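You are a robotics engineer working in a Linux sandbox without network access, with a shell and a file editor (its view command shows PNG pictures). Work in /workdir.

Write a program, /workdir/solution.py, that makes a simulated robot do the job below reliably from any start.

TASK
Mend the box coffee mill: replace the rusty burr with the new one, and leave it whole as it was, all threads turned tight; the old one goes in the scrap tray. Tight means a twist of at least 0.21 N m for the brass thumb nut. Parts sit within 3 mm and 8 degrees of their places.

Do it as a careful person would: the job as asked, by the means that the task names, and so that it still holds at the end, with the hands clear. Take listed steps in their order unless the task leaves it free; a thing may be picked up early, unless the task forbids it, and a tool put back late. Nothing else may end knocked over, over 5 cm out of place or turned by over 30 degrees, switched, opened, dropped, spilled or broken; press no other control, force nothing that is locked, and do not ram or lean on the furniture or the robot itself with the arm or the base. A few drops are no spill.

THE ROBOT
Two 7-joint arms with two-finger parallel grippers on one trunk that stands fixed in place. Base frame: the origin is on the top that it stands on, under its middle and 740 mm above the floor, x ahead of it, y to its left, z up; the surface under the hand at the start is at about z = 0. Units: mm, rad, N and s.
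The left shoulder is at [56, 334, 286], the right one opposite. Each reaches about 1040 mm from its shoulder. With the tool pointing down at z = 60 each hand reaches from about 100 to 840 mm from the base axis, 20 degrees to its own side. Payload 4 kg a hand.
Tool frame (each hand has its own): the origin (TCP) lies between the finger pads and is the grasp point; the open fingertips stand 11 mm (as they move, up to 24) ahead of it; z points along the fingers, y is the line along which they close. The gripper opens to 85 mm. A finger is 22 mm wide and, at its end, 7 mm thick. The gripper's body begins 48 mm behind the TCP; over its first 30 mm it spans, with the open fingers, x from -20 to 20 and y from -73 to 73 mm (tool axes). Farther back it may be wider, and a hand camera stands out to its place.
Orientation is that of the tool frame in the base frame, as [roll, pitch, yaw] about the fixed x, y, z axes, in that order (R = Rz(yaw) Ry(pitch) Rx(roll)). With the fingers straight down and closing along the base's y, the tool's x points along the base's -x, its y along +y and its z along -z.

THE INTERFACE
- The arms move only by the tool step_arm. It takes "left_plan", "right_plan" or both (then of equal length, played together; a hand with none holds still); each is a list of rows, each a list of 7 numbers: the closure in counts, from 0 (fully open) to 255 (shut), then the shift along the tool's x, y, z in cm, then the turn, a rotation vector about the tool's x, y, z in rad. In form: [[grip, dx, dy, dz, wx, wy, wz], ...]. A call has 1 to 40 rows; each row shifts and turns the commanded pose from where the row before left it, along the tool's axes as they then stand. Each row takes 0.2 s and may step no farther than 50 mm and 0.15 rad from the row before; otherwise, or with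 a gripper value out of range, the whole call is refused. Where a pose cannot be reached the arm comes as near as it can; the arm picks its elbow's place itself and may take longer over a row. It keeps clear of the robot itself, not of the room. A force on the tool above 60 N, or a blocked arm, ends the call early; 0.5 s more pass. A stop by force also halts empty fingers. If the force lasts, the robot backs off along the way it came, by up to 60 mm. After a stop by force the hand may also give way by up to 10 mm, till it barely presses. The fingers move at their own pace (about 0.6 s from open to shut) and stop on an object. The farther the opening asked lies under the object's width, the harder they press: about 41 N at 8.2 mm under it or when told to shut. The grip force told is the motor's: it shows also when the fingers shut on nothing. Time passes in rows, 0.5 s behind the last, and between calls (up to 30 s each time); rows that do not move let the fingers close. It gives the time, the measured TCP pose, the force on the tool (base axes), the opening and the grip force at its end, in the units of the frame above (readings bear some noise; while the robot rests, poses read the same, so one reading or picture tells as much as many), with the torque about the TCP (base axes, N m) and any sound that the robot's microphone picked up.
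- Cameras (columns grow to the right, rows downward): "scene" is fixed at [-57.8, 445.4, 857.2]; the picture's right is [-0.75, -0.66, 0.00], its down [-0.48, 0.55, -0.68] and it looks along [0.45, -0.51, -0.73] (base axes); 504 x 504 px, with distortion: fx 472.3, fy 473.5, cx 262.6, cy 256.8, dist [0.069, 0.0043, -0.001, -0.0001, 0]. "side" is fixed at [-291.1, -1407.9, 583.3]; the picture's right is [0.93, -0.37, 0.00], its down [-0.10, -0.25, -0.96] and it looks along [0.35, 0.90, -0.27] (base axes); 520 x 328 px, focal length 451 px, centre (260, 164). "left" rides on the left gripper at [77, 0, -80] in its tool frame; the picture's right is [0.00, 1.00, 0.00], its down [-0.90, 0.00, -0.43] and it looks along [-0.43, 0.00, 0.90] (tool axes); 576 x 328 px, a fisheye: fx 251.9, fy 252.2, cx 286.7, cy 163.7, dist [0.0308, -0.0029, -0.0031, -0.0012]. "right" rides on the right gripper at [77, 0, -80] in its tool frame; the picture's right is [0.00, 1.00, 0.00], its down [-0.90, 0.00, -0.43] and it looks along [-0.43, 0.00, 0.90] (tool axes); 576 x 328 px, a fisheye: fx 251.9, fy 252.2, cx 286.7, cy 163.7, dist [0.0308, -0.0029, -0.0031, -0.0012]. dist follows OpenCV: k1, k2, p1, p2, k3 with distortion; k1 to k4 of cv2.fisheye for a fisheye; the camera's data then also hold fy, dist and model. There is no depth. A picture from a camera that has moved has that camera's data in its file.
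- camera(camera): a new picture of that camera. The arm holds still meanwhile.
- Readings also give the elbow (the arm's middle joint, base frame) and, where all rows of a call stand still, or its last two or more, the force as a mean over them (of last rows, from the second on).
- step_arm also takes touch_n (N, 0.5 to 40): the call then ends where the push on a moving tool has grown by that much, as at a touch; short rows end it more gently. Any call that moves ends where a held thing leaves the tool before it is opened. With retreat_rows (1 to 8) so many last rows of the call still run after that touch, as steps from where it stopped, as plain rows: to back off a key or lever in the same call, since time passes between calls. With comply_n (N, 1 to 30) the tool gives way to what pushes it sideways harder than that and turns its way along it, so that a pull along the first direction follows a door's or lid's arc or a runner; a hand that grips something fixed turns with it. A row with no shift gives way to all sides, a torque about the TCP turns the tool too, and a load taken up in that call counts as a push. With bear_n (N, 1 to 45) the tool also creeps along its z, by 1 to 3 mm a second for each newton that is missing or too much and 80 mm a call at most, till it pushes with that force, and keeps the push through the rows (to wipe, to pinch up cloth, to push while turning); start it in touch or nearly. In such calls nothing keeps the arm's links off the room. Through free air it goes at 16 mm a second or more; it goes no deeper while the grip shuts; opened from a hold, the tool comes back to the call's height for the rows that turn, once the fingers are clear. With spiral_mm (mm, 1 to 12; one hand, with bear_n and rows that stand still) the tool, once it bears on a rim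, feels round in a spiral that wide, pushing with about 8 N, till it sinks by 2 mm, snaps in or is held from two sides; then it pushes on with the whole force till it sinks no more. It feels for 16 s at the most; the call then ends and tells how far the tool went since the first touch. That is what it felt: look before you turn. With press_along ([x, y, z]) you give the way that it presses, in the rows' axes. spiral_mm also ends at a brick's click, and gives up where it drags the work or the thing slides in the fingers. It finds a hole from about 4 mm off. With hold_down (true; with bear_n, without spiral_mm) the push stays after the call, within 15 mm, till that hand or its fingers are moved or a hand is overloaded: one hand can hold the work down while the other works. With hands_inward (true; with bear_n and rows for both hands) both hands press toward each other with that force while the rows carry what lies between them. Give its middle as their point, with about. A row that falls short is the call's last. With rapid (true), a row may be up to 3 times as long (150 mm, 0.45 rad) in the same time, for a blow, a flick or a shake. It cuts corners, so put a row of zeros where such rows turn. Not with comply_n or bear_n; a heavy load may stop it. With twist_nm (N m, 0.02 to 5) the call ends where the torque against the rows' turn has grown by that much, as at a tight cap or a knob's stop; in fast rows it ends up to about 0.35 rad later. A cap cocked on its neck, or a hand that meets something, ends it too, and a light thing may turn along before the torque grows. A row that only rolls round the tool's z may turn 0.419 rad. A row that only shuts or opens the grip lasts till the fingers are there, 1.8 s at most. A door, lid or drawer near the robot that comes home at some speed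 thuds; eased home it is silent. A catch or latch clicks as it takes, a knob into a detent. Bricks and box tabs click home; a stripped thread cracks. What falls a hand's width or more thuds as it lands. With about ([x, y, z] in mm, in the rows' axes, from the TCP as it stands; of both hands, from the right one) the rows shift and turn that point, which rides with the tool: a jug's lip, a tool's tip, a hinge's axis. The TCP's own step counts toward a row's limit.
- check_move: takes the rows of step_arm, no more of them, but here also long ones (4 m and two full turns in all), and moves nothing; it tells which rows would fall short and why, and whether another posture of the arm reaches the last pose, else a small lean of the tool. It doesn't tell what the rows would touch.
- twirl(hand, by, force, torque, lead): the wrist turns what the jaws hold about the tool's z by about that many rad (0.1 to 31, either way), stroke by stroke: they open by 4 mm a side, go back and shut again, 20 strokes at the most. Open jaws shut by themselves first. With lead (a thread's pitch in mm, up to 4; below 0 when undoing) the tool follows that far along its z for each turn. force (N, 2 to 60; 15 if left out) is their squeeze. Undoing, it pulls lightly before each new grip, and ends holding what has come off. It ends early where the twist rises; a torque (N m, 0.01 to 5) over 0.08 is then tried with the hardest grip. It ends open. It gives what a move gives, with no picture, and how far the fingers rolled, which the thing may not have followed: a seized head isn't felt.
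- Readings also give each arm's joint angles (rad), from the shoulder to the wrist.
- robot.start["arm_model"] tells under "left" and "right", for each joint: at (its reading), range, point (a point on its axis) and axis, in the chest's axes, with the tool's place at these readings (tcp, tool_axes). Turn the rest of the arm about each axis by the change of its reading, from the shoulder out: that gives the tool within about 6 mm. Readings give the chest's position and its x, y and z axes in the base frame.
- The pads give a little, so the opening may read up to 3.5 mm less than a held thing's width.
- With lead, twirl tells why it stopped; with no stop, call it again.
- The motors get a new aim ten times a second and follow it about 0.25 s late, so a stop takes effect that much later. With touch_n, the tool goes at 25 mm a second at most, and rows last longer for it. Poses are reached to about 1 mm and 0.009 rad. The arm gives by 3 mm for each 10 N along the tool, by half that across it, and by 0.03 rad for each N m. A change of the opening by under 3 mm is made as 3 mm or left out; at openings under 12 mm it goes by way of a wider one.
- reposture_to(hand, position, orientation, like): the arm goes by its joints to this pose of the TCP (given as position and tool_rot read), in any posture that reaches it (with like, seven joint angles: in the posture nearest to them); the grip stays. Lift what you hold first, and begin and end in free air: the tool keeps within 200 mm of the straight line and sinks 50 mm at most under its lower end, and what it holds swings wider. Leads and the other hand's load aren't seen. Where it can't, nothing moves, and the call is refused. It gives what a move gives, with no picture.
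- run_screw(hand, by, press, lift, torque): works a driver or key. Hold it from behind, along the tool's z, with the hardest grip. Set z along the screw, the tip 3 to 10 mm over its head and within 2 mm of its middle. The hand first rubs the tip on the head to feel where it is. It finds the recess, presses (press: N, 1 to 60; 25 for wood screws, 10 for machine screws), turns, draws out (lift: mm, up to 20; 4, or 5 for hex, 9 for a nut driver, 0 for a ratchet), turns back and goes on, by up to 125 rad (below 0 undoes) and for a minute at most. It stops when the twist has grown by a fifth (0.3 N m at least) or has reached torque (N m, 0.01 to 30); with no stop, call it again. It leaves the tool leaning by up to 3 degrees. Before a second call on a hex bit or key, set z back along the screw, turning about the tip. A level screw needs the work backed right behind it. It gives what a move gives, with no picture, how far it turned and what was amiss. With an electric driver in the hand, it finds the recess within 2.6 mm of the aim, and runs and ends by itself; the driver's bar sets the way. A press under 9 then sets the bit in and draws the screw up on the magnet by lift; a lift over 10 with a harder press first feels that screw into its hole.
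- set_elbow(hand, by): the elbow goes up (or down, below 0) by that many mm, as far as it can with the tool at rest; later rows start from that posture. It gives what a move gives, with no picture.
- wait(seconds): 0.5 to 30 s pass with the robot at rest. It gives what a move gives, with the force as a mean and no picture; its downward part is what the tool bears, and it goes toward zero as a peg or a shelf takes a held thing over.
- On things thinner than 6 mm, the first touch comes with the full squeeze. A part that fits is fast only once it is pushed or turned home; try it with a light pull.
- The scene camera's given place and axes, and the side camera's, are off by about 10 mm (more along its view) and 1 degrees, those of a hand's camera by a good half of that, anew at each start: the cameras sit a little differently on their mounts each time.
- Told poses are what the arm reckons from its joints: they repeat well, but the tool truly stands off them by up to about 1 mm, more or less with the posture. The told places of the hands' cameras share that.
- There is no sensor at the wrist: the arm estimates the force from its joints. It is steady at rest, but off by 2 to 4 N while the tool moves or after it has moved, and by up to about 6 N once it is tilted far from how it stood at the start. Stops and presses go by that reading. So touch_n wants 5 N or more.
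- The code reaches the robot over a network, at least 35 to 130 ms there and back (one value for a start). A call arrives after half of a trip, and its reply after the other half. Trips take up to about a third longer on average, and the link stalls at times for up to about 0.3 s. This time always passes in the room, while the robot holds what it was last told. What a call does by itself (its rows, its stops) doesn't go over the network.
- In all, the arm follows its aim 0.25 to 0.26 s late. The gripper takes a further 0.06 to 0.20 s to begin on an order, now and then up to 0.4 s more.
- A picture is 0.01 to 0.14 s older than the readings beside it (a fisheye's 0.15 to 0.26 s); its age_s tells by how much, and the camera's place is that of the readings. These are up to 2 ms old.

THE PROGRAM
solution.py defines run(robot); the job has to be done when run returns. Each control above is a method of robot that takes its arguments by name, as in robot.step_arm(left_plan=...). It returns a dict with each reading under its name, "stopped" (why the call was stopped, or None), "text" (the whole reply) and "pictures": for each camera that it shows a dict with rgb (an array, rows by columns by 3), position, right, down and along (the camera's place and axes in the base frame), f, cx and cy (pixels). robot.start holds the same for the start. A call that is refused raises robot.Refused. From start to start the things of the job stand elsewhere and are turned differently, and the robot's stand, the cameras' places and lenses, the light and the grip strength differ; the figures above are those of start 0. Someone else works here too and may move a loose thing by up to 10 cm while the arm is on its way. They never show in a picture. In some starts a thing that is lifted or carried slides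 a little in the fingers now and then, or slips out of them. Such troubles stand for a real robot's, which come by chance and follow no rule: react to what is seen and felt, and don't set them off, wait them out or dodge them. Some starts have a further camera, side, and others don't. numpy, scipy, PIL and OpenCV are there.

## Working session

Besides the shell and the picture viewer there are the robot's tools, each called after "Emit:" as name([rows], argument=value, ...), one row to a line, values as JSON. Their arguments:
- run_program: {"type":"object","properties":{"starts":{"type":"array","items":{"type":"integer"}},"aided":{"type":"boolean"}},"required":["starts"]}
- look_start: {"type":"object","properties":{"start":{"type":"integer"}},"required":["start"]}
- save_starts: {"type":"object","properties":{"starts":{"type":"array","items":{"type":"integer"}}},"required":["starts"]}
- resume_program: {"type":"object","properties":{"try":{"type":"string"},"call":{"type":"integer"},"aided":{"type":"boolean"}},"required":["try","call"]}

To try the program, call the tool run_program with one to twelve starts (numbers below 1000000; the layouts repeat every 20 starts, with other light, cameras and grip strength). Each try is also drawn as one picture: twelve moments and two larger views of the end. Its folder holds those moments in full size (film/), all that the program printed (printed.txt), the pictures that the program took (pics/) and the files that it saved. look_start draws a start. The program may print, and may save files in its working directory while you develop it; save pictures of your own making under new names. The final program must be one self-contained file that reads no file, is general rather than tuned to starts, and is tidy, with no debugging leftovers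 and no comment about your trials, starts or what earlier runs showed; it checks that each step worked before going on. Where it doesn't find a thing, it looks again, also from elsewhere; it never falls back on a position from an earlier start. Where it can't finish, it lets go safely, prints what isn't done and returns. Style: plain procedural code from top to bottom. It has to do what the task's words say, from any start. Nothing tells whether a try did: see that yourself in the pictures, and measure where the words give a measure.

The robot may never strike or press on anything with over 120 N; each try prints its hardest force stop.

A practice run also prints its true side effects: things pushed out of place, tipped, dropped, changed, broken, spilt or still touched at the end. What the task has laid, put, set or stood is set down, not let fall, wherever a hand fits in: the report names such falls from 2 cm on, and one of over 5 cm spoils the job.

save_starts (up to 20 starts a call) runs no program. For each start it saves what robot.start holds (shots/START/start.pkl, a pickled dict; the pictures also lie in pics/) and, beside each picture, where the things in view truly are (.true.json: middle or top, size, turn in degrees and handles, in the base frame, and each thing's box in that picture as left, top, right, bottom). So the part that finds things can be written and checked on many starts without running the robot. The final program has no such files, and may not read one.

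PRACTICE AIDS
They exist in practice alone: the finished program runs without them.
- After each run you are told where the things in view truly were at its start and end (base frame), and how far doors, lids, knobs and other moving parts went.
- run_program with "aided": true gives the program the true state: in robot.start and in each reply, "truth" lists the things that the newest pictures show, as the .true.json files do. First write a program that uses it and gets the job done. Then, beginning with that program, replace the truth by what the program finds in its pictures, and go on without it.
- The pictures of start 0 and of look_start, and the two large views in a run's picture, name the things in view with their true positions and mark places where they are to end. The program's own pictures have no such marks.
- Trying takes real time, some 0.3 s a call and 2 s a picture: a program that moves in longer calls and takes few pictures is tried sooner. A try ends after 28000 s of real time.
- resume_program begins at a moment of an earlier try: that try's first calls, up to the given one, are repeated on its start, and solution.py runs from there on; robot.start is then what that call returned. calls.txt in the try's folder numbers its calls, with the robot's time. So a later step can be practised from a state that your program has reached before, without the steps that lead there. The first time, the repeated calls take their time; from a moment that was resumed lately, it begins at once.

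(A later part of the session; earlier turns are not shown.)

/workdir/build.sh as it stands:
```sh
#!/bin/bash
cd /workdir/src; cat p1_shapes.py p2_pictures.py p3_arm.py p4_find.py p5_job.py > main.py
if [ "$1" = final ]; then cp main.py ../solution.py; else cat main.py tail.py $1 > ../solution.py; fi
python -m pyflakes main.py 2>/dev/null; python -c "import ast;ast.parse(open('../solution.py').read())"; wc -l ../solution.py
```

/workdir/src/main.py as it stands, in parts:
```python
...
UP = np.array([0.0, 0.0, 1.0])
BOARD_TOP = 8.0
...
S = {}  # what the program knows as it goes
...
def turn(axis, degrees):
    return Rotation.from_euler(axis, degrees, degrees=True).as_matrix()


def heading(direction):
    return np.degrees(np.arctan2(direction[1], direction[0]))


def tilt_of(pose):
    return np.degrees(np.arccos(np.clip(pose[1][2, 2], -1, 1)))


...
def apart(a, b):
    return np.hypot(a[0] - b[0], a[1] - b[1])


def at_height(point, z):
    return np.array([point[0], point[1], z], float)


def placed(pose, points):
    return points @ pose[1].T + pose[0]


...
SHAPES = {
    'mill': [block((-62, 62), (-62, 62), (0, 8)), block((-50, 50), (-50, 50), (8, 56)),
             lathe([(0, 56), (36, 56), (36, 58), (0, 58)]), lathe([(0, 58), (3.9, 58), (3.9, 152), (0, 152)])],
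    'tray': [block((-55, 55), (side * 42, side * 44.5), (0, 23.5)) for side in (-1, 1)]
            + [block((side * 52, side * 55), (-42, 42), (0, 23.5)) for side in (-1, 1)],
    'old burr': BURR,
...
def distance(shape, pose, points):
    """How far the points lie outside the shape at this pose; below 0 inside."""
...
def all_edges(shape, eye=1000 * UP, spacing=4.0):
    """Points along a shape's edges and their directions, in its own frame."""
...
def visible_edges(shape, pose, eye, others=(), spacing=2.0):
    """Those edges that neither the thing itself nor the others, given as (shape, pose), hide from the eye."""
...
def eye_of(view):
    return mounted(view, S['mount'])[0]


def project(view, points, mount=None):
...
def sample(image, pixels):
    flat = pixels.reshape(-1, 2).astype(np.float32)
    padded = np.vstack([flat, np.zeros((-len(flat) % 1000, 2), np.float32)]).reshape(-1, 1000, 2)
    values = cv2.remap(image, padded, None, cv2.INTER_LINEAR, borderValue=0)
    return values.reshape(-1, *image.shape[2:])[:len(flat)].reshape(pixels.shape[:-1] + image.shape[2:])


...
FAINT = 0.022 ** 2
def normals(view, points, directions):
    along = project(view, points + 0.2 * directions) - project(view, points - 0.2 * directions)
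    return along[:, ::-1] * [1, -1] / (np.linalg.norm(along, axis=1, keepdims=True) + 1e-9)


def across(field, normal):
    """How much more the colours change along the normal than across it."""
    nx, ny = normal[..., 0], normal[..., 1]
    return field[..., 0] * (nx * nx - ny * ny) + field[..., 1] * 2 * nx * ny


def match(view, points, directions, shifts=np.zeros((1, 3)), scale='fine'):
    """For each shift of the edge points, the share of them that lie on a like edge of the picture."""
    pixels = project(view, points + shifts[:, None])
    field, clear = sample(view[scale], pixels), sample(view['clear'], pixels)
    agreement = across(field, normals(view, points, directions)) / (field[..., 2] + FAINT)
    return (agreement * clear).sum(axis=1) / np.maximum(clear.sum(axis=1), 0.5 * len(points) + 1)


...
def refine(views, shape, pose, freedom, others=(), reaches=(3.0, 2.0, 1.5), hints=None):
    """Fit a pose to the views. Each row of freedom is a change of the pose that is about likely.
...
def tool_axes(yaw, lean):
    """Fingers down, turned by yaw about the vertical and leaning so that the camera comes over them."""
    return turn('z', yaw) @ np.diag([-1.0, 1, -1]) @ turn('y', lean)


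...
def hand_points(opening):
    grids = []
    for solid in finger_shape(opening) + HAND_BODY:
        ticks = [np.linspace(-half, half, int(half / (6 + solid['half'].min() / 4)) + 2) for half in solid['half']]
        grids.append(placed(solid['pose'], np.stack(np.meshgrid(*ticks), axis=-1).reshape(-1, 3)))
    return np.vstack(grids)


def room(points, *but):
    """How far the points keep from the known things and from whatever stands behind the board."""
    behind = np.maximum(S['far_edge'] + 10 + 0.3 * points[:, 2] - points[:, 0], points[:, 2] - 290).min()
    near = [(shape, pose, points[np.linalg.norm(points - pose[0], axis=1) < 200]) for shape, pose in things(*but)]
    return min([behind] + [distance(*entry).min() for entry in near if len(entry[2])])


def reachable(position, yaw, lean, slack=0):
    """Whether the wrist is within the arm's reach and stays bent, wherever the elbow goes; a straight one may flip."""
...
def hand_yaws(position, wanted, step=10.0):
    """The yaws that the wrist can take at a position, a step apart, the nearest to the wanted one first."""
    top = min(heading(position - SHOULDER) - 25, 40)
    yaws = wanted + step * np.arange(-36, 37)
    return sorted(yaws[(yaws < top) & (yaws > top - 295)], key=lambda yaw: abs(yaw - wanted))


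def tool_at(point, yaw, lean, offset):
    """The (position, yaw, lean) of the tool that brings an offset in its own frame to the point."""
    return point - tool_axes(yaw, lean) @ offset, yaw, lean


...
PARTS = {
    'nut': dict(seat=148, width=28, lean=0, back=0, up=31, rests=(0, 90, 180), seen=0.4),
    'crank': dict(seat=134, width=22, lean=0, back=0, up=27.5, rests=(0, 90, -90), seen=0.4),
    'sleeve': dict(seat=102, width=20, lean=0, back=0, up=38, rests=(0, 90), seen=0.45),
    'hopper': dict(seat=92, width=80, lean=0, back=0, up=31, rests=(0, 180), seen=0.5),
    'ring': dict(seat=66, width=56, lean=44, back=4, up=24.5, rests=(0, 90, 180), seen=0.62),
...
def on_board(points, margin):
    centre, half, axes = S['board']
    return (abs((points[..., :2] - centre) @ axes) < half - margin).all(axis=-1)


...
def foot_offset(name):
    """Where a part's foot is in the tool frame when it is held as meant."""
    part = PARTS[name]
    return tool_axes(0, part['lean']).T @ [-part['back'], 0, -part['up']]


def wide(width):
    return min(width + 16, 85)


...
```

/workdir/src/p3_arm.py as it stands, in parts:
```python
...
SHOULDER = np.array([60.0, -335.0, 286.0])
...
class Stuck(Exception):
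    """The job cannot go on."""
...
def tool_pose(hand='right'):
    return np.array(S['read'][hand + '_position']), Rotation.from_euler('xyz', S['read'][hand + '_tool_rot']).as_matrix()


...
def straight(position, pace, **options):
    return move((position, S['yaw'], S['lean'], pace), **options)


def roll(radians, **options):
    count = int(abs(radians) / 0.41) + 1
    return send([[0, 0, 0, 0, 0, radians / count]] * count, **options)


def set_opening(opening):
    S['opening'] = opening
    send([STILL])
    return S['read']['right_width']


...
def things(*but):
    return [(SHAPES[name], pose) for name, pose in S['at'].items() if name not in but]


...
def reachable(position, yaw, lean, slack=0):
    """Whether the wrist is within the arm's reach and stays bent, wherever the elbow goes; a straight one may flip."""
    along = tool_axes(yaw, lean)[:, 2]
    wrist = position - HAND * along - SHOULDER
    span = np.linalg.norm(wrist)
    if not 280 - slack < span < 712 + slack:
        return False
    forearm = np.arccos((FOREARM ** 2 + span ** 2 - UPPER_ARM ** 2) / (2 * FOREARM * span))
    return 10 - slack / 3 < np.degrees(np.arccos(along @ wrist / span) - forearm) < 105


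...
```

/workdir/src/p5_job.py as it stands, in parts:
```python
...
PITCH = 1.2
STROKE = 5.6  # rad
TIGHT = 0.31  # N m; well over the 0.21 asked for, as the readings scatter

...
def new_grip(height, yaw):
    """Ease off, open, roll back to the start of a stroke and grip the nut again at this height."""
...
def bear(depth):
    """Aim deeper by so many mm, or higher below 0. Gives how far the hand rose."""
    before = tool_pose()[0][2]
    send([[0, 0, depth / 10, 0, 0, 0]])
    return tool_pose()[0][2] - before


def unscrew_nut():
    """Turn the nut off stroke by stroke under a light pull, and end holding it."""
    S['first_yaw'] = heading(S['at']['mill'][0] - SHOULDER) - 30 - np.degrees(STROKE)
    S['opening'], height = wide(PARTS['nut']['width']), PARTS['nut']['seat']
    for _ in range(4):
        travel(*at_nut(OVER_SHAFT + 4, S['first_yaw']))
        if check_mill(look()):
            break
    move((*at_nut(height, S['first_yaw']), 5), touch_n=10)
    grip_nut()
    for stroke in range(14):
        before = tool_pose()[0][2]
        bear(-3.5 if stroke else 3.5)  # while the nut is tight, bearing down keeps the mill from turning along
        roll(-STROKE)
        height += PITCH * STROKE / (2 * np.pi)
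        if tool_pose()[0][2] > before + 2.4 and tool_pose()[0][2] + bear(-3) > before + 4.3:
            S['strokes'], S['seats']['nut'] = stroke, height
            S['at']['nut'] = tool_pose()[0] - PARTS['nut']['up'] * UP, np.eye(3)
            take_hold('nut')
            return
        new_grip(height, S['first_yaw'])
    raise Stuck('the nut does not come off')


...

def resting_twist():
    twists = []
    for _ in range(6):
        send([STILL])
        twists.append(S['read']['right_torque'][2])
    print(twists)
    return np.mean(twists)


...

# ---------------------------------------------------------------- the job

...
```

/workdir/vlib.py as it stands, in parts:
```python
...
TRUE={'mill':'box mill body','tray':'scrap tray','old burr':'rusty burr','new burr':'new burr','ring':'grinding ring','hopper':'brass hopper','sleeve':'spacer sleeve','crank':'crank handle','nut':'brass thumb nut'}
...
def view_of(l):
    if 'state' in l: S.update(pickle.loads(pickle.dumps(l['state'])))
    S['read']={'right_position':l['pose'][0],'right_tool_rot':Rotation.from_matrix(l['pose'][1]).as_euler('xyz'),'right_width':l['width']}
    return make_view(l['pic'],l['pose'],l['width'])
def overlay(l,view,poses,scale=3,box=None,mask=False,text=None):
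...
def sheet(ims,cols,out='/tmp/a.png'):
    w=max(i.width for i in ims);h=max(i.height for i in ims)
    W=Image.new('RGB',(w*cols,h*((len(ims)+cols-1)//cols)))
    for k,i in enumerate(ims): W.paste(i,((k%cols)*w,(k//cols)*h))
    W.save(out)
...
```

```bash
cd /workdir && for s in 16 1 6 19; do echo == $s; awk '/> unscrew_nut/{f=1} /> set_aside/{f=0} f' runs/020_start$s/trace.txt | grep -E "roll  -5.6|bear" | cut -c1-100; done; grep -h "seize nut\|seize sleeve" runs/020_start*/trace.txt | cut -c1-60
```

```text
== 16
[39|5] bear  3.5 0.0 [-0.4, -2.7, 4.1]
[44|5] roll  -5.6 True z 148.9 [0.1, -3.4, 6.0] [-0.08, 0.22, 0.3] 2.08
[54|5] bear  -3.5 0.0 [0.5, 2.6, -7.5]
[60|5] roll  -5.6 True z 150.3 [-4.0, 1.2, -6.7] [-0.18, -0.32, 0.22] 2.14
[71|5] bear  -3.5 0.0 [0.5, 1.5, -7.2]
[76|5] roll  -5.6 True z 151.4 [0.6, 1.3, -7.5] [-0.06, 0.17, 0.11] 2.13
[87|5] bear  -3.5 0.1 [1.2, 3.1, -9.2]
[92|5] roll  -5.6 True z 152.4 [-2.2, 2.3, -10.2] [-0.23, 0.02, 0.17] 2.14
[102|5] bear  -3.5 0.0 [1.2, 2.2, -6.6]
[108|5] roll  -5.6 True z 153.8 [-2.8, 2.1, -8.2] [-0.23, 0.09, 0.11] 2.15
[118|5] bear  -3.5 0.1 [0.8, 1.9, -6.1]
[123|5] roll  -5.6 True z 154.5 [-1.2, 1.9, -7.1] [0.0, -0.08, 0.29] 2.15
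[134|5] bear  -3.5 0.0 [0.8, 1.4, -7.8]
[139|5] roll  -5.6 True z 157.7 [-2.1, 1.6, -1.0] [-0.27, -0.14, 0.23] 2.16
[149|5] bear  -3.5 1.6 [-0.7, 1.0, -2.2]
[155|5] roll  -5.6 True z 158.2 [0.8, -0.3, -1.6] [-0.05, 0.18, -0.01] 2.17
[165|5] bear  -3.5 2.9 [0.0, 1.4, -0.8]
[170|5] roll  -5.6 True z 159.4 [-0.9, 0.3, -0.2] [-0.07, -0.09, 0.19] 2.17
[171|5] bear  -3 3.1 [-0.2, 1.5, -0.8]
== 1
[40|5] bear  3.5 0.0 [-3.3, -0.5, 4.8]
[45|5] roll  -5.6 True z 149.2 [-2.8, -0.7, 7.5] [-0.13, 0.0, -0.05] 2.01
[55|5] bear  -3.5 0.0 [1.0, 2.8, -6.8]
[61|5] roll  -5.6 True z 150.7 [-3.2, 1.2, -6.9] [-0.13, 0.17, 0.01] 2.02
[72|5] bear  -3.5 0.0 [1.4, 2.1, -9.7]
[77|5] roll  -5.6 True z 151.1 [-3.7, -1.4, -9.0] [0.08, 0.23, -0.15] 2.02
[88|5] bear  -3.5 0.0 [-0.4, 4.2, -7.0]
[94|5] roll  -5.6 True z 152.3 [-3.3, 3.3, -9.5] [-0.11, 0.09, -0.15] 2.03
[105|5] bear  -3.5 0.0 [-0.4, 2.7, -5.9]
[110|5] roll  -5.6 True z 154.2 [-4.0, 1.9, -7.2] [-0.14, 0.06, -0.07] 2.04
[120|5] bear  -3.5 0.0 [-1.4, 2.0, -6.1]
[126|5] roll  -5.6 True z 154.5 [-2.4, 1.2, -7.0] [-0.28, 0.07, -0.14] 2.04
[136|5] bear  -3.5 0.1 [-3.9, -0.2, -6.3]
[142|5] roll  -5.6 True z 158.3 [0.5, 0.0, 1.1] [-0.06, 0.24, 0.03] 2.05
[143|5] bear  -3 2.2 [-0.5, 0.7, 0.0]
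== 6
[39|5] bear  3.5 0.0 [-3.1, -1.3, 4.6]
[45|5] roll  -5.6 True z 149.0 [-2.0, -2.6, 4.5] [-0.01, -0.58, -0.08] 2.0
[55|5] bear  -3.5 0.0 [-1.4, -0.9, -8.0]
[60|5] roll  -5.6 True z 150.7 [-2.9, -6.2, -7.5] [0.48, -0.36, 0.05] 1.98
[70|5] bear  -3.5 0.1 [2.4, -0.1, -6.6]
[76|5] roll  -5.6 True z 151.5 [-0.2, 1.3, -9.3] [0.22, -0.59, -0.09] 1.99
[86|5] bear  -3.5 0.1 [4.4, 0.2, -4.7]
[92|5] roll  -5.6 True z 153.4 [2.9, 0.4, -4.5] [0.35, -0.24, 0.07] 1.98
[102|5] bear  -3.5 0.1 [1.9, 0.9, -5.8]
[108|5] roll  -5.6 True z 153.3 [1.9, 2.0, -5.5] [0.05, -0.19, 0.04] 1.99
[118|5] bear  -3.5 0.0 [1.8, 0.9, -6.6]
[123|5] roll  -5.6 True z 154.7 [0.7, -1.4, -8.9] [0.18, -0.56, 0.0] 2.0
[134|5] bear  -3.5 0.0 [3.3, 0.3, -5.8]
[139|5] roll  -5.6 True z 158.6 [1.1, -0.8, 1.2] [0.24, -0.06, 0.18] 2.05
[140|5] bear  -3 1.4 [0.5, -0.9, -1.7]
== 19
[48|6] bear  3.5 0.0 [-6.7, -0.6, 8.6]
[53|6] roll  -5.6 True z 149.2 [-3.7, 1.2, 9.9] [-0.11, -0.1, 0.09] 1.74
[63|6] bear  -3.5 0.0 [-3.0, -0.4, -7.9]
[68|6] roll  -5.6 True z 151.1 [-4.6, 1.6, -6.8] [0.0, 0.13, 0.07] 1.75
[78|6] bear  -3.5 0.0 [-3.1, 0.2, -5.1]
[83|6] roll  -5.6 True z 152.0 [0.0, -1.5, -6.8] [0.23, -0.31, -0.03] 1.69
[93|6] bear  -3.5 0.1 [-0.4, 4.7, -9.7]
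[98|6] roll  -5.6 True z 152.9 [-1.2, 3.1, -6.2] [0.1, -0.51, 0.16] 1.69
[108|6] bear  -3.5 0.0 [-1.1, 0.3, -7.6]
[113|6] roll  -5.6 True z 154.6 [-3.9, 1.4, -8.0] [0.27, 0.24, 0.14] 1.71
[123|6] bear  -3.5 0.0 [-0.9, 3.7, -7.3]
[128|6] roll  -5.6 True z 155.8 [-1.6, 3.0, -6.2] [0.3, 0.14, 0.1] 1.71
[138|6] bear  -3.5 0.0 [-4.0, 1.9, -5.5]
[144|6] roll  -5.6 True z 157.7 [-2.3, 1.6, -2.8] [0.28, 0.03, 0.06] 1.76
[144|6] bear  -3 3.2 [0.8, 0.4, -2.4]
[184|9] seize sleeve True 20.2 30.0 [-1.3, 2.0, 0.2] yaw -90
[194|9] seize sleeve True 19.9 38.1 [-0.2, -0.3, 0.3] yaw -9
[376|30] seize sleeve True 19.9 37.4 [0.5, 0.3, 0.8] yaw -90
[424|38] seize nut True 27.5 44.1 [1.4, -1.0, 1.1] yaw -70
[184|9] seize sleeve True 20.2 30.4 [-0.6, -2.1, 1.9] yaw -9
[362|30] seize sleeve True 20.2 29.9 [-1.4, -2.0, 3.5] yaw -
[410|38] seize nut True 27.7 31.7 [-0.4, -0.8, 2.5] yaw -70
[179|9] seize sleeve True 20.0 40.4 [-0.8, -1.1, 2.4] yaw -9
[352|30] seize sleeve True 20.0 38.0 [-0.2, -1.4, 1.8] yaw -
[398|38] seize nut True 27.6 46.2 [0.8, -0.9, 2.2] yaw -70
[186|9] seize sleeve True 20.2 34.7 [-0.9, 0.3, 0.7] yaw -90
[373|30] seize sleeve True 20.2 35.4 [-1.4, 1.3, 0.6] yaw -1
[420|38] seize nut True 27.4 33.8 [0.2, 0.3, 0.5] yaw -80
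[436|41] seize nut True 27.7 40.2 [-1.7, 0.6, 0.7] yaw -70
[212|9] seize sleeve True 20.1 34.6 [0.5, 0.7, 0.1] yaw -90
[408|30] seize sleeve True 20.1 33.8 [-2.2, 1.4, -0.7] yaw -
[455|38] seize nut True 27.5 35.0 [1.4, 0.7, 2.8] yaw -100
[200|10] seize sleeve True 20.1 31.6 [-0.1, 0.1, -0.6] yaw -
[382|31] seize sleeve True 20.1 30.5 [0.5, -0.6, -0.6] yaw -
[428|39] seize nut True 27.6 30.7 [0.1, -0.1, -0.6] yaw -90
[186|10] seize sleeve True 20.1 37.1 [-2.8, -2.2, 0.2] yaw -
[368|31] seize sleeve True 20.1 35.8 [0.9, 0.7, 1.0] yaw -90
[416|39] seize nut True 27.2 43.3 [-0.4, -1.7, 0.5] yaw -80
[179|9] seize sleeve True 20.0 30.7 [-1.1, 0.7, 2.2] yaw -90
[370|32] seize sleeve True 19.6 28.3 [0.5, 0.2, 0.8] yaw -10
[423|40] seize nut True 28.0 32.4 [-0.5, 0.6, 2.2] yaw -120
[185|10] seize sleeve True 20.0 34.8 [0.6, 1.8, -0.7] yaw -9
[370|31] seize sleeve True 20.0 34.6 [-0.3, 2.9, 0.9] yaw -9
[416|39] seize nut True 27.6 34.8 [-0.2, 1.4, 1.2] yaw -80
[183|9] seize sleeve True 20.1 32.3 [-0.7, -1.1, -0.5] yaw -
[360|30] seize sleeve True 20.1 32.1 [-1.1, -0.4, -1.6] yaw 
[408|38] seize nut True 27.6 33.5 [0.2, -2.0, 0.5] yaw -70
[190|9] seize sleeve True 20.0 35.6 [-1.6, -0.7, -1.5] yaw -
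[374|30] seize sleeve True 20.0 34.9 [-1.6, -1.5, -1.2] yaw 
[424|38] seize nut True 28.0 40.6 [-0.3, -1.9, -0.4] yaw -12
```

```bash
cd /workdir && cat > t1.py <<'E'
from vlib import *
L=pickle.load(open('runs/020_start1/log.pkl','rb'))
v=view_of(L[18]); name='new burr'; foot=S['at'][name][0]; off=foot_offset(name); pts=hand_points(wide(37))
for k,p in S['at'].items(): print(k,p[0],round(heading(p[1][:,0])))
for yaw in sorted(hand_yaws(foot,-60)):
    pos=tool_at(foot,yaw,44,off)[0]
    P=placed((pos,tool_axes(yaw,44)),pts)
    print(yaw,reachable(pos,yaw,44),reachable(pos+60*UP,yaw,44),round(room(P,name),1),{k:round(distance(SHAPES[k],p,P).min()) for k,p in S['at'].items() if k!=name and distance(SHAPES[k],p,P).min()<15})
E
OMP_NUM_THREADS=1 python t1.py
```

```text
mill [264.71 177.35   8.  ] 91
tray [ 304.92 -151.11    8.  ] 90
new burr [209.04 -64.53   7.99] 0
nut [210.16  64.69   8.03] 0
crank [270.98  34.84   8.34] -119
sleeve [344.87  80.37   7.89] 91
hopper [330.59  -9.74   8.88] 60
ring [271.06 351.57   7.99] 89
old burr [ 304.23 -152.61   12.09] 101
-250.0 True True -4.5 {'crank': -4}
-240.0 True True -1.4 {'crank': -1}
-230.0 True True 1.3 {'crank': 1}
-220.0 True True 2.1 {'crank': 2}
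-210.0 True True 2.1 {'crank': 2}
-200.0 True True 3.4 {'crank': 3}
-190.0 True True 8.0 {'crank': 8}
-180.0 False True 10.8 {'crank': 11}
-170.0 False False 15.5 {}
-160.0 False False 21.5 {}
-150.0 False False 24.0 {}
-140.0 False False 20.2 {}
-130.0 False False 18.3 {}
-120.0 False False 16.2 {}
-110.0 False False 6.6 {'tray': 7}
-100.0 False False 2.6 {'tray': 3}
-90.0 False False 2.6 {'tray': 3}
-80.0 False False 6.7 {'tray': 7, 'crank': 15}
-70.0 False False 10.0 {'tray': 15, 'crank': 10}
-60.0 False False 7.6 {'crank': 8}
-50.0 True True 2.6 {'crank': 3}
-40.0 True True 2.4 {'crank': 2}
-30.0 True True 1.8 {'crank': 2, 'hopper': 13}
-20.0 True True 1.0 {'crank': 1, 'hopper': 13}
-10.0 True True -1.4 {'crank': -1}
0.0 True True -4.5 {'crank': -4}
10.0 True True -2.1 {'tray': 8, 'crank': -2}
20.0 True True 0.8 {'tray': 3, 'crank': 1}
30.0 True True 2.7 {'tray': 3, 'crank': 5}
```

View /workdir/start0/pics/000_side.png

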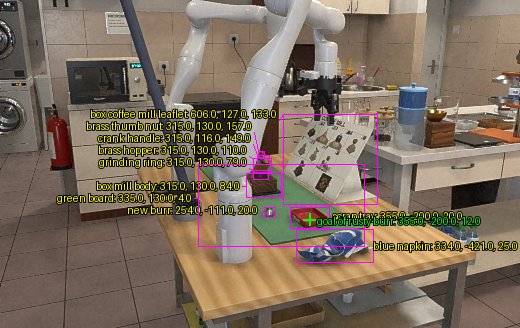

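```bash
cd /workdir && python - <<'E'
def sub(f,a,b):
    s=open(f).read(); assert s.count(a)==1,(f,a,s.count(a)); open(f,'w').write(s.replace(a,b))
p='src/p3_arm.py'
sub(p,"if not 280 - slack < span < 712 + slack:","if not 280 - slack < span < 712 + slack or apart(wrist, -SHOULDER) < 150 - slack:")
p='src/p5_job.py'
sub(p,"""        if tool_pose()[0][2] > before + 2.4 and tool_pose()[0][2] + bear(-3) > before + 4.3:
""","""        loose = stroke and (tool_pose()[0][2] > before + 2.2 or S['read']['right_contact_force'][2] > -3.5)
        if loose and tool_pose()[0][2] + bear(-3) > before + 3.8:
""")
s=open(p).read()
i=s.index('def resting_twist'); j=s.index('# ---------------------------------------------------------------- the job')
s=s[:i]+'''def is_tight(twists, stroke_done):
    """Whether the twist stands well over what was read while the nut ran free, or stays over it as the pads slip."""
    over = np.array(twists) - np.median(twists[:16])
    return min(over[-2:]) > 2 * TIGHT or (stroke_done and np.mean(over[-8:]) > 0.8 * TIGHT and max(over[-16:]) > 1.4 * TIGHT)


def tighten_nut():
    """Run the nut down as many strokes as it surely took, then go on in small steps till it is tight."""
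    last_yaw, twists = S['first_yaw'] + np.degrees(STROKE), []
    for stroke in range(1, S['strokes'] + 4):
        new_grip(max(S['seats']['nut'] - stroke * PITCH * STROKE / (2 * np.pi), PARTS['nut']['seat']), last_yaw)
        twists.append(S['read']['right_torque'][2])
        if stroke < S['strokes'] and roll(STROKE, twist_nm=0.5):
            continue
        bear(4)  # bearing down keeps the mill from turning along
        while S['yaw'] > S['first_yaw'] + 5 and not is_tight(twists, False):
            roll(0.2 if max(twists[-3:]) < np.median(twists) + 0.15 else 0.1)
            twists.append(S['read']['right_torque'][2])
        if is_tight(twists, True):
            S['seats']['nut'] = PARTS['nut']['seat']
            set_opening(wide(PARTS['nut']['width']))
            straight(at_height(S['aim'][0], 225), 20)
            return
    raise Stuck('the nut does not get tight')


'''+s[j:]
s=s.replace("TIGHT = 0.31  # N m; well over the 0.21 asked for, as the readings scatter","TIGHT = 0.21  # N m")
open(p,'w').write(s)
E
cat > loc.py <<'E'
from vlib import *
CELL=3.0
def postures(name):
    if name=='crank':
        return [turn('z',yaw)@turn('y',p)@turn('x',t) for t in (0,90,-90) for p in (0,) for yaw in range(0,360,10)]
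    return [turn('z',yaw)@turn('x',t) for t in np.arange(0,91 if name=='sleeve' else 181,22.5) for yaw in np.linspace(0,360,int(15*np.sin(np.radians(t)))+1,endpoint=False)]
def blank_known(view):
    mask=np.zeros(view['clear'].shape,np.uint8)
    for name,pose in S['at'].items():
        pts=visible_edges(SHAPES[name],pose,eye_of(view),things(name))[0]
        for pixel in project(view,placed(pose,pts)).round().astype(int):
            cv2.circle(mask,pixel.tolist(),2,1,-1)
    return {**view,'coarse':view['coarse']*(1-mask[...,None]).astype(np.float32),'fresh':1-mask.astype(np.float32)}
def evidence(view,shape,pose,others):
    pts,dirs=visible_edges(shape,pose,eye_of(view),others)
    if len(pts)<8: return 0.,0
    P=placed(pose,pts); px=project(view,P)
    f,c=sample(view['fine'],px),sample(view['clear']*view['fresh'],px)
    a=across(f,normals(view,P,dirs@pose[1].T))/(f[...,2]+FAINT)
    return (a*c).sum(),c.sum()
def locate(views,name,point,radius,keep=12):
    shape=SHAPES[name]; outline=all_edges(shape,spacing=6)[0]; middle=(outline.min(0)+outline.max(0))/2
    pad=int(np.linalg.norm(outline-middle,axis=1).max()/CELL)+2; n=int(radius/CELL)
    cells=at_height(point,0)+CELL*np.moveaxis(np.mgrid[-n-pad:n+pad+1,-n-pad:n+pad+1,-pad:62+pad],0,-1)
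    solid=cells[...,2]<np.where(on_board(cells,0),BOARD_TOP,0)-1
    others=[e for e in things(name) if apart(e[1][0],point)<radius+160]
    for o in others: solid|=distance(*o,cells)<-0.8
    inner=cells[pad:-pad,pad:-pad,pad:-pad]; tries=[]
    views=[blank_known(v) for v in views]
    for axes in postures(name):
        blocked=np.zeros(inner.shape[:3],bool)
        for x,y,z in np.unique(((outline-middle)@axes.T/CELL).round().astype(int),axis=0)+pad:
            blocked|=solid[x:x+2*n+1,y:y+2*n+1,z:z+62]
        places=inner[:,:,1:][blocked[:,:,:-1]&~blocked[:,:,1:]]-axes@middle
        if not len(places): continue
        mid=np.median(places,axis=0); sc=0
        for v in views:
            pts,dirs=visible_edges(shape,(mid,axes),eye_of(v),(),5)
            sc=sc+match(v,placed((mid,axes),pts),dirs@axes.T,places-mid,'coarse')
        tries.append((sc.max()/len(views),places[sc.argmax()],axes))
    res=[]
    for s,*rough in sorted(tries,key=lambda e:-e[0])[:keep]:
        pose=refine(views,shape,rough,np.diag([3,3,3,10,10,10]),others,(4,3,2,1.5))
        pose=refine(views,shape,pose,np.diag([3,3,3,10,10,10]),others,(2,1.5))
        e=np.sum([evidence(v,shape,pose,others) for v in views],axis=0)
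        res.append((e[0]-0.3*e[1],e[0]/(e[1]+1),s,pose))
    res.sort(key=lambda r:-r[0])
    return res,middle
if __name__=='__main__':
  ims=[]
  for st in sys.argv[2:]:
    L=pickle.load(open(f'runs/019_start{st}/log.pkl','rb'))
    for name in sys.argv[1].split(','):
        ls=[l for l in L if l['tag'].endswith('drop '+name)]
        if len(ls)<3: continue
        vs=[view_of(l) for l in ls]
        t=None
        for l in ls: t=l['truth'].get(TRUE[name],t)
        if t is None: print(st,name,'unseen'); continue
        c=np.array(t['centre']); m=S['at']['mill'][0]
        t0=time.time()
        p=m if apart(c,m)<40 else c+[8,-8,0]
        res,mid=locate(vs,name,p,40)
        out=[]
        for r in res[:1]+[r for r in res if np.linalg.norm(r[3][0]-res[0][3][0])>5][:1]:
            out.append('ev %.0f like %.2f coarse %.2f err %s tilt %.0f'%(r[0],r[1],r[2],(placed(r[3],mid)-c).round(),tilt_of(r[3])))
        print(st,name,(c-at_height(m,0)).round(),'tilt',t['tilt'],'%.0fs'%(time.time()-t0),' || '.join(out),flush=True)
        k=int(np.argmax([evidence(blank_known(v),SHAPES[name],res[0][3],things(name))[1] for v in vs]))
        u,w=project(vs[k],c); h=60 if name in('crank','hopper') else 35
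        ims.append(overlay(ls[k],vs[k],{name:res[0][3]},scale=140/h,box=(u-h,w-h,u+h,w+h),text=f'{st} {name}'))
  sheet(ims,5,'/tmp/%s.png'%sys.argv[1].split(',')[0].replace(' ',''))
E
./build.sh; export OMP_NUM_THREADS=1; (python loc.py nut 0 1 2 6 8 9 10 11 13 18 > /tmp/o1.txt 2>&1 &) ; python loc.py 'sleeve,hopper,ring,old burr' 0 1 2 6 8 9 10 11 13 18; sleep 20; cat /tmp/o1.txt
```

```text
1377 ../solution.py
6 sleeve [ 10. -73.  24.] tilt 119 4s ev 55 like 0.75 coarse 0.30 err [ 1.  1. -0.] tilt 62 || ev 50 like 0.69 coarse 0.35 err [ 1.  2. -2.] tilt 94
6 hopper [  38. -109.   26.] tilt 180 14s ev 578 like 0.73 coarse 0.56 err [ 1.  0. -1.] tilt 180 || ev 526 like 0.68 coarse 0.33 err [1. 2. 5.] tilt 172
6 ring [114. -61.  21.] tilt 180 6s ev 392 like 0.83 coarse 0.62 err [ 1. -1. -2.] tilt 180 || ev 238 like 0.63 coarse 0.63 err [-4.  2.  6.] tilt 164
6 old burr [ 18. -14.  78.] tilt 0 4s ev 89 like 0.66 coarse 0.36 err [ 4. -0.  1.] tilt 13 || ev 89 like 0.73 coarse 0.55 err [ 1. -0. -1.] tilt 2
10 sleeve [  -2. -129.   18.] tilt 90 5s ev 93 like 0.64 coarse 0.55 err [ 1.  2. -0.] tilt 90 || ev 93 like 0.64 coarse 0.55 err [ 1.  2. -0.] tilt 90
10 hopper [ -44. -125.   27.] tilt 179 12s ev 413 like 0.62 coarse 0.37 err [1. 1. 0.] tilt 179 || ev 115 like 0.39 coarse 0.36 err [ 3.  7. 10.] tilt 64
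10 ring [  26. -122.   29.] tilt 18 5s ev 254 like 0.77 coarse 0.63 err [ 1.  1. -1.] tilt 17 || ev 114 like 0.48 coarse 0.59 err [ 1.  1. -1.] tilt 164
10 old burr [-77. -63.  25.] tilt 20 4s ev 141 like 0.78 coarse 0.60 err [1. 1. 1.] tilt 20 || ev 70 like 0.50 coarse 0.48 err [-5. -2. -4.] tilt 16
0 nut [-17.  -7. 113.] tilt 92 5s ev 45 like 0.73 coarse 0.31 err [0. 0. 1.] tilt 89 || ev 44 like 0.75 coarse 0.29 err [0. 0. 1.] tilt 91
1 nut [-17. -10. 114.] tilt 92 5s ev 45 like 0.64 coarse 0.45 err [-0. -1.  1.] tilt 92 || ev 41 like 0.65 coarse 0.31 err [ 0. -1.  1.] tilt 89
2 nut [ 18.  -7. 113.] tilt 90 6s ev 64 like 0.73 coarse 0.38 err [1. 1. 0.] tilt 91 || ev 54 like 0.70 coarse 0.31 err [1. 1. 0.] tilt 89
6 nut [ -31. -234.   22.] tilt 90 4s ev 49 like 0.76 coarse 0.43 err [-2. -1. -2.] tilt 51 || ev 45 like 0.65 coarse 0.36 err [-1. -1. -2.] tilt 130
8 nut [  1. -34. 145.] tilt 4 5s ev 51 like 0.73 coarse 0.41 err [ 1. -1. -0.] tilt 3 || ev 42 like 0.62 coarse 0.32 err [2. 1. 3.] tilt 19
9 nut [-20. -17. 136.] tilt 71 4s ev 45 like 0.62 coarse 0.33 err [1. 1. 1.] tilt 69 || ev 36 like 0.55 coarse 0.32 err [1. 1. 1.] tilt 111
10 nut [-20. -18. 136.] tilt 58 4s ev 33 like 0.55 coarse 0.32 err [1. 1. 0.] tilt 62 || ev 17 like 0.46 coarse 0.31 err [-0.  1. -1.] tilt 42
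11 nut [-17.  -8. 114.] tilt 91 5s ev 46 like 0.74 coarse 0.33 err [ 0.  0. -1.] tilt 86 || ev 45 like 0.73 coarse 0.31 err [ 0.  0. -1.] tilt 94
13 nut [ 17. -10. 114.] tilt 93 4s ev 9 like 0.37 coarse 0.34 err [ 3.  1. 13.] tilt 85 || ev 9 like 0.37 coarse 0.33 err [2. 3. 4.] tilt 90
18 nut [ 24. -13. 136.] tilt 55 4s ev 49 like 0.72 coarse 0.36 err [-0.  0.  1.] tilt 54 || ev 45 like 0.62 coarse 0.32 err [-0.  0.  1.] tilt 126
```

View /tmp/nut.png

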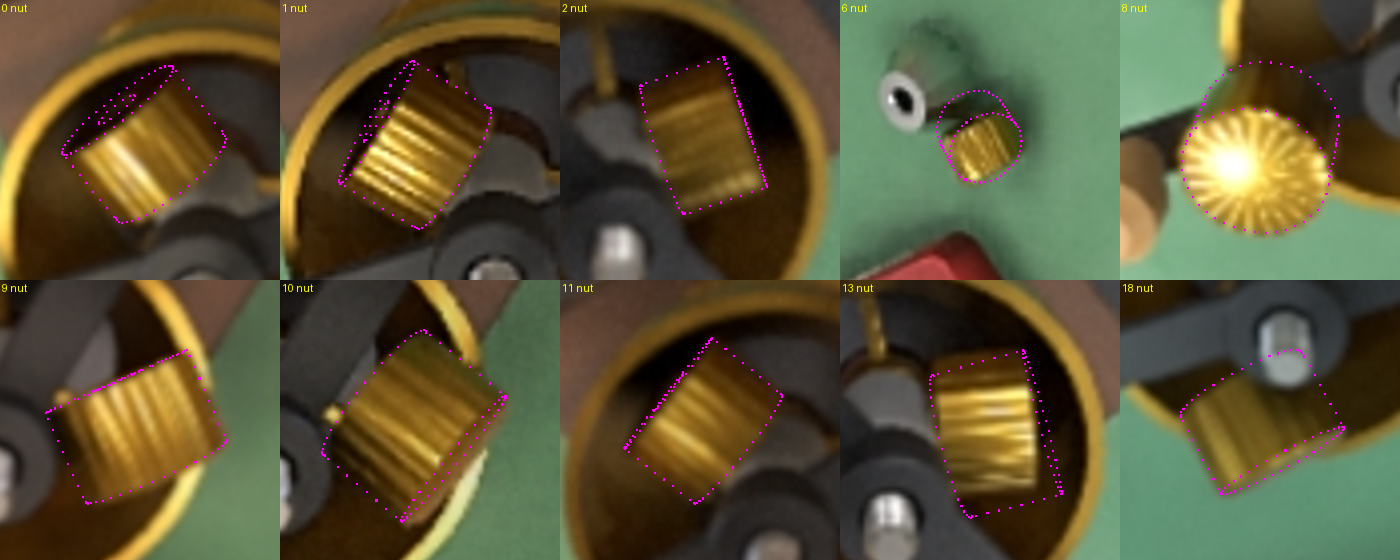

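```bash
cd /workdir && export OMP_NUM_THREADS=1; (python loc.py crank 0 1 2 6 8 > /tmp/o1.txt 2>&1; cp /tmp/crank.png /tmp/crank1.png) & sleep 3;  python loc.py 'crank' 9 10 11 13 18 > /tmp/o2.txt; wait; cat /tmp/o1.txt /tmp/o2.txt
```

```text
0 crank [-118. -101.   19.] tilt 90 12s ev 228 like 0.55 coarse 0.43 err [ 1.  1. -1.] tilt 92 || ev 93 like 0.40 coarse 0.32 err [-2.  6.  4.] tilt 16
1 crank [ 23. -24. 118.] tilt 151 16s ev -23 like 0.27 coarse 0.19 err [ 4. -5. 14.] tilt 7 || ev -63 like 0.19 coarse 0.23 err [ 18.   5. -39.] tilt 97
2 crank [-87. -49.  19.] tilt 90 16s ev 217 like 0.58 coarse 0.43 err [-0. -0. -1.] tilt 93 || ev 68 like 0.38 coarse 0.30 err [-14. -11.  -1.] tilt 80
6 crank [103.  -1.  19.] tilt 90 17s ev 293 like 0.63 coarse 0.47 err [ 1.  0. -1.] tilt 94 || ev 83 like 0.39 coarse 0.37 err [18.  9.  2.] tilt 81
9 crank [-119.  -92.   19.] tilt 90 14s ev 295 like 0.61 coarse 0.51 err [ 0.  1. -0.] tilt 95 || ev 68 like 0.37 coarse 0.38 err [ 1. -0. -3.] tilt 94
10 crank [ 15. -91.  53.] tilt 36 18s ev 5 like 0.31 coarse 0.31 err [  0. -37. -27.] tilt 7 || ev -63 like 0.21 coarse 0.21 err [  5. -28. -24.] tilt 12
11 crank [ -54. -129.   19.] tilt 90 13s ev 244 like 0.57 coarse 0.37 err [-0.  1. -1.] tilt 90 || ev 91 like 0.40 coarse 0.39 err [-1.  6.  4.] tilt 4
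13 crank [165. -19.  19.] tilt 88 14s ev 286 like 0.61 coarse 0.52 err [-0. -1. -0.] tilt 92 || ev 143 like 0.46 coarse 0.46 err [ 5. -3. -5.] tilt 91
18 crank [  59. -103.   19.] tilt 90 18s ev 265 like 0.59 coarse 0.49 err [1. 1. 1.] tilt 86 || ev 113 like 0.43 coarse 0.40 err [2. 5. 5.] tilt 2
```

```bash
cd /workdir && export OMP_NUM_THREADS=1; cat > t2.py <<'E'
from loc import *
L=pickle.load(open('runs/019_start13/log.pkl','rb')); name='nut'
ls=[l for l in L if l['tag'].endswith('drop nut')]; vs=[view_of(l) for l in ls]
t=[l['truth'][TRUE[name]] for l in ls if TRUE[name] in l['truth']][-1]; c=np.array(t['centre'],float); m=S['at']['mill'][0]
print([l['truth'].get(TRUE[name],{}).get('centre') for l in ls], m)
R=turn('z',heading(c-m))@turn('y',90); pose=(c-R@[0,0,8.65],R)
bs=[blank_known(v) for v in vs]
p2=refine(vs,SHAPES[name],pose,np.diag([3,3,3,10,10,10]),things(name),(4,3,2,1.5))
for p in (pose,p2): print([np.round(evidence(v,SHAPES[name],p,things(name)),1) for v in bs], p[0])
res,mid=locate(vs,name,m,40,keep=40)
for r in res[:8]: print(np.round(r[:3],2),placed(r[3],mid)-c,tilt_of(r[3]))
ims=[]
for l,v in zip(ls,vs):
    u,w=project(v,c); ims.append(overlay(l,v,{name:p2},scale=4,box=(u-50,w-50,u+50,w+50)))
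sheet(ims,3)
E
python t2.py
```

```text
[[282.0, 120.0, 114.0], [282.0, 120.0, 114.0], [282.0, 120.0, 114.0]] [264.68 130.14   8.  ]
[array([17.1, 20. ]), array([26.1, 37.4]), array([25.6, 47.2])] [274.53 124.37 114.  ]
[array([16. , 19.9]), array([29.4, 39.6]), array([30.8, 46.1])] [274.56 124.13 113.35]
[44.07  0.7   0.24] [ 0.01 -0.55 -0.78] 90.18511931500694
[13.61  0.42  0.25] [ 4.83 -3.98 -2.59] 132.9493224361853
[12.35  0.4   0.22] [ 7.06  1.86 13.22] 34.29130562154283
[9.46 0.37 0.34] [ 2.86  0.95 12.67] 84.61875045756454
[8.75 0.37 0.33] [2.04 3.14 3.6 ] 89.97349980846377
[6.64 0.37 0.24] [ 7.66  0.65 10.71] 65.57134770628433
[6.51 0.35 0.22] [ 8.14  3.56 14.63] 48.667482540647306
[5.99 0.36 0.27] [ 5.86  1.36 -7.82] 168.69086954076565
```

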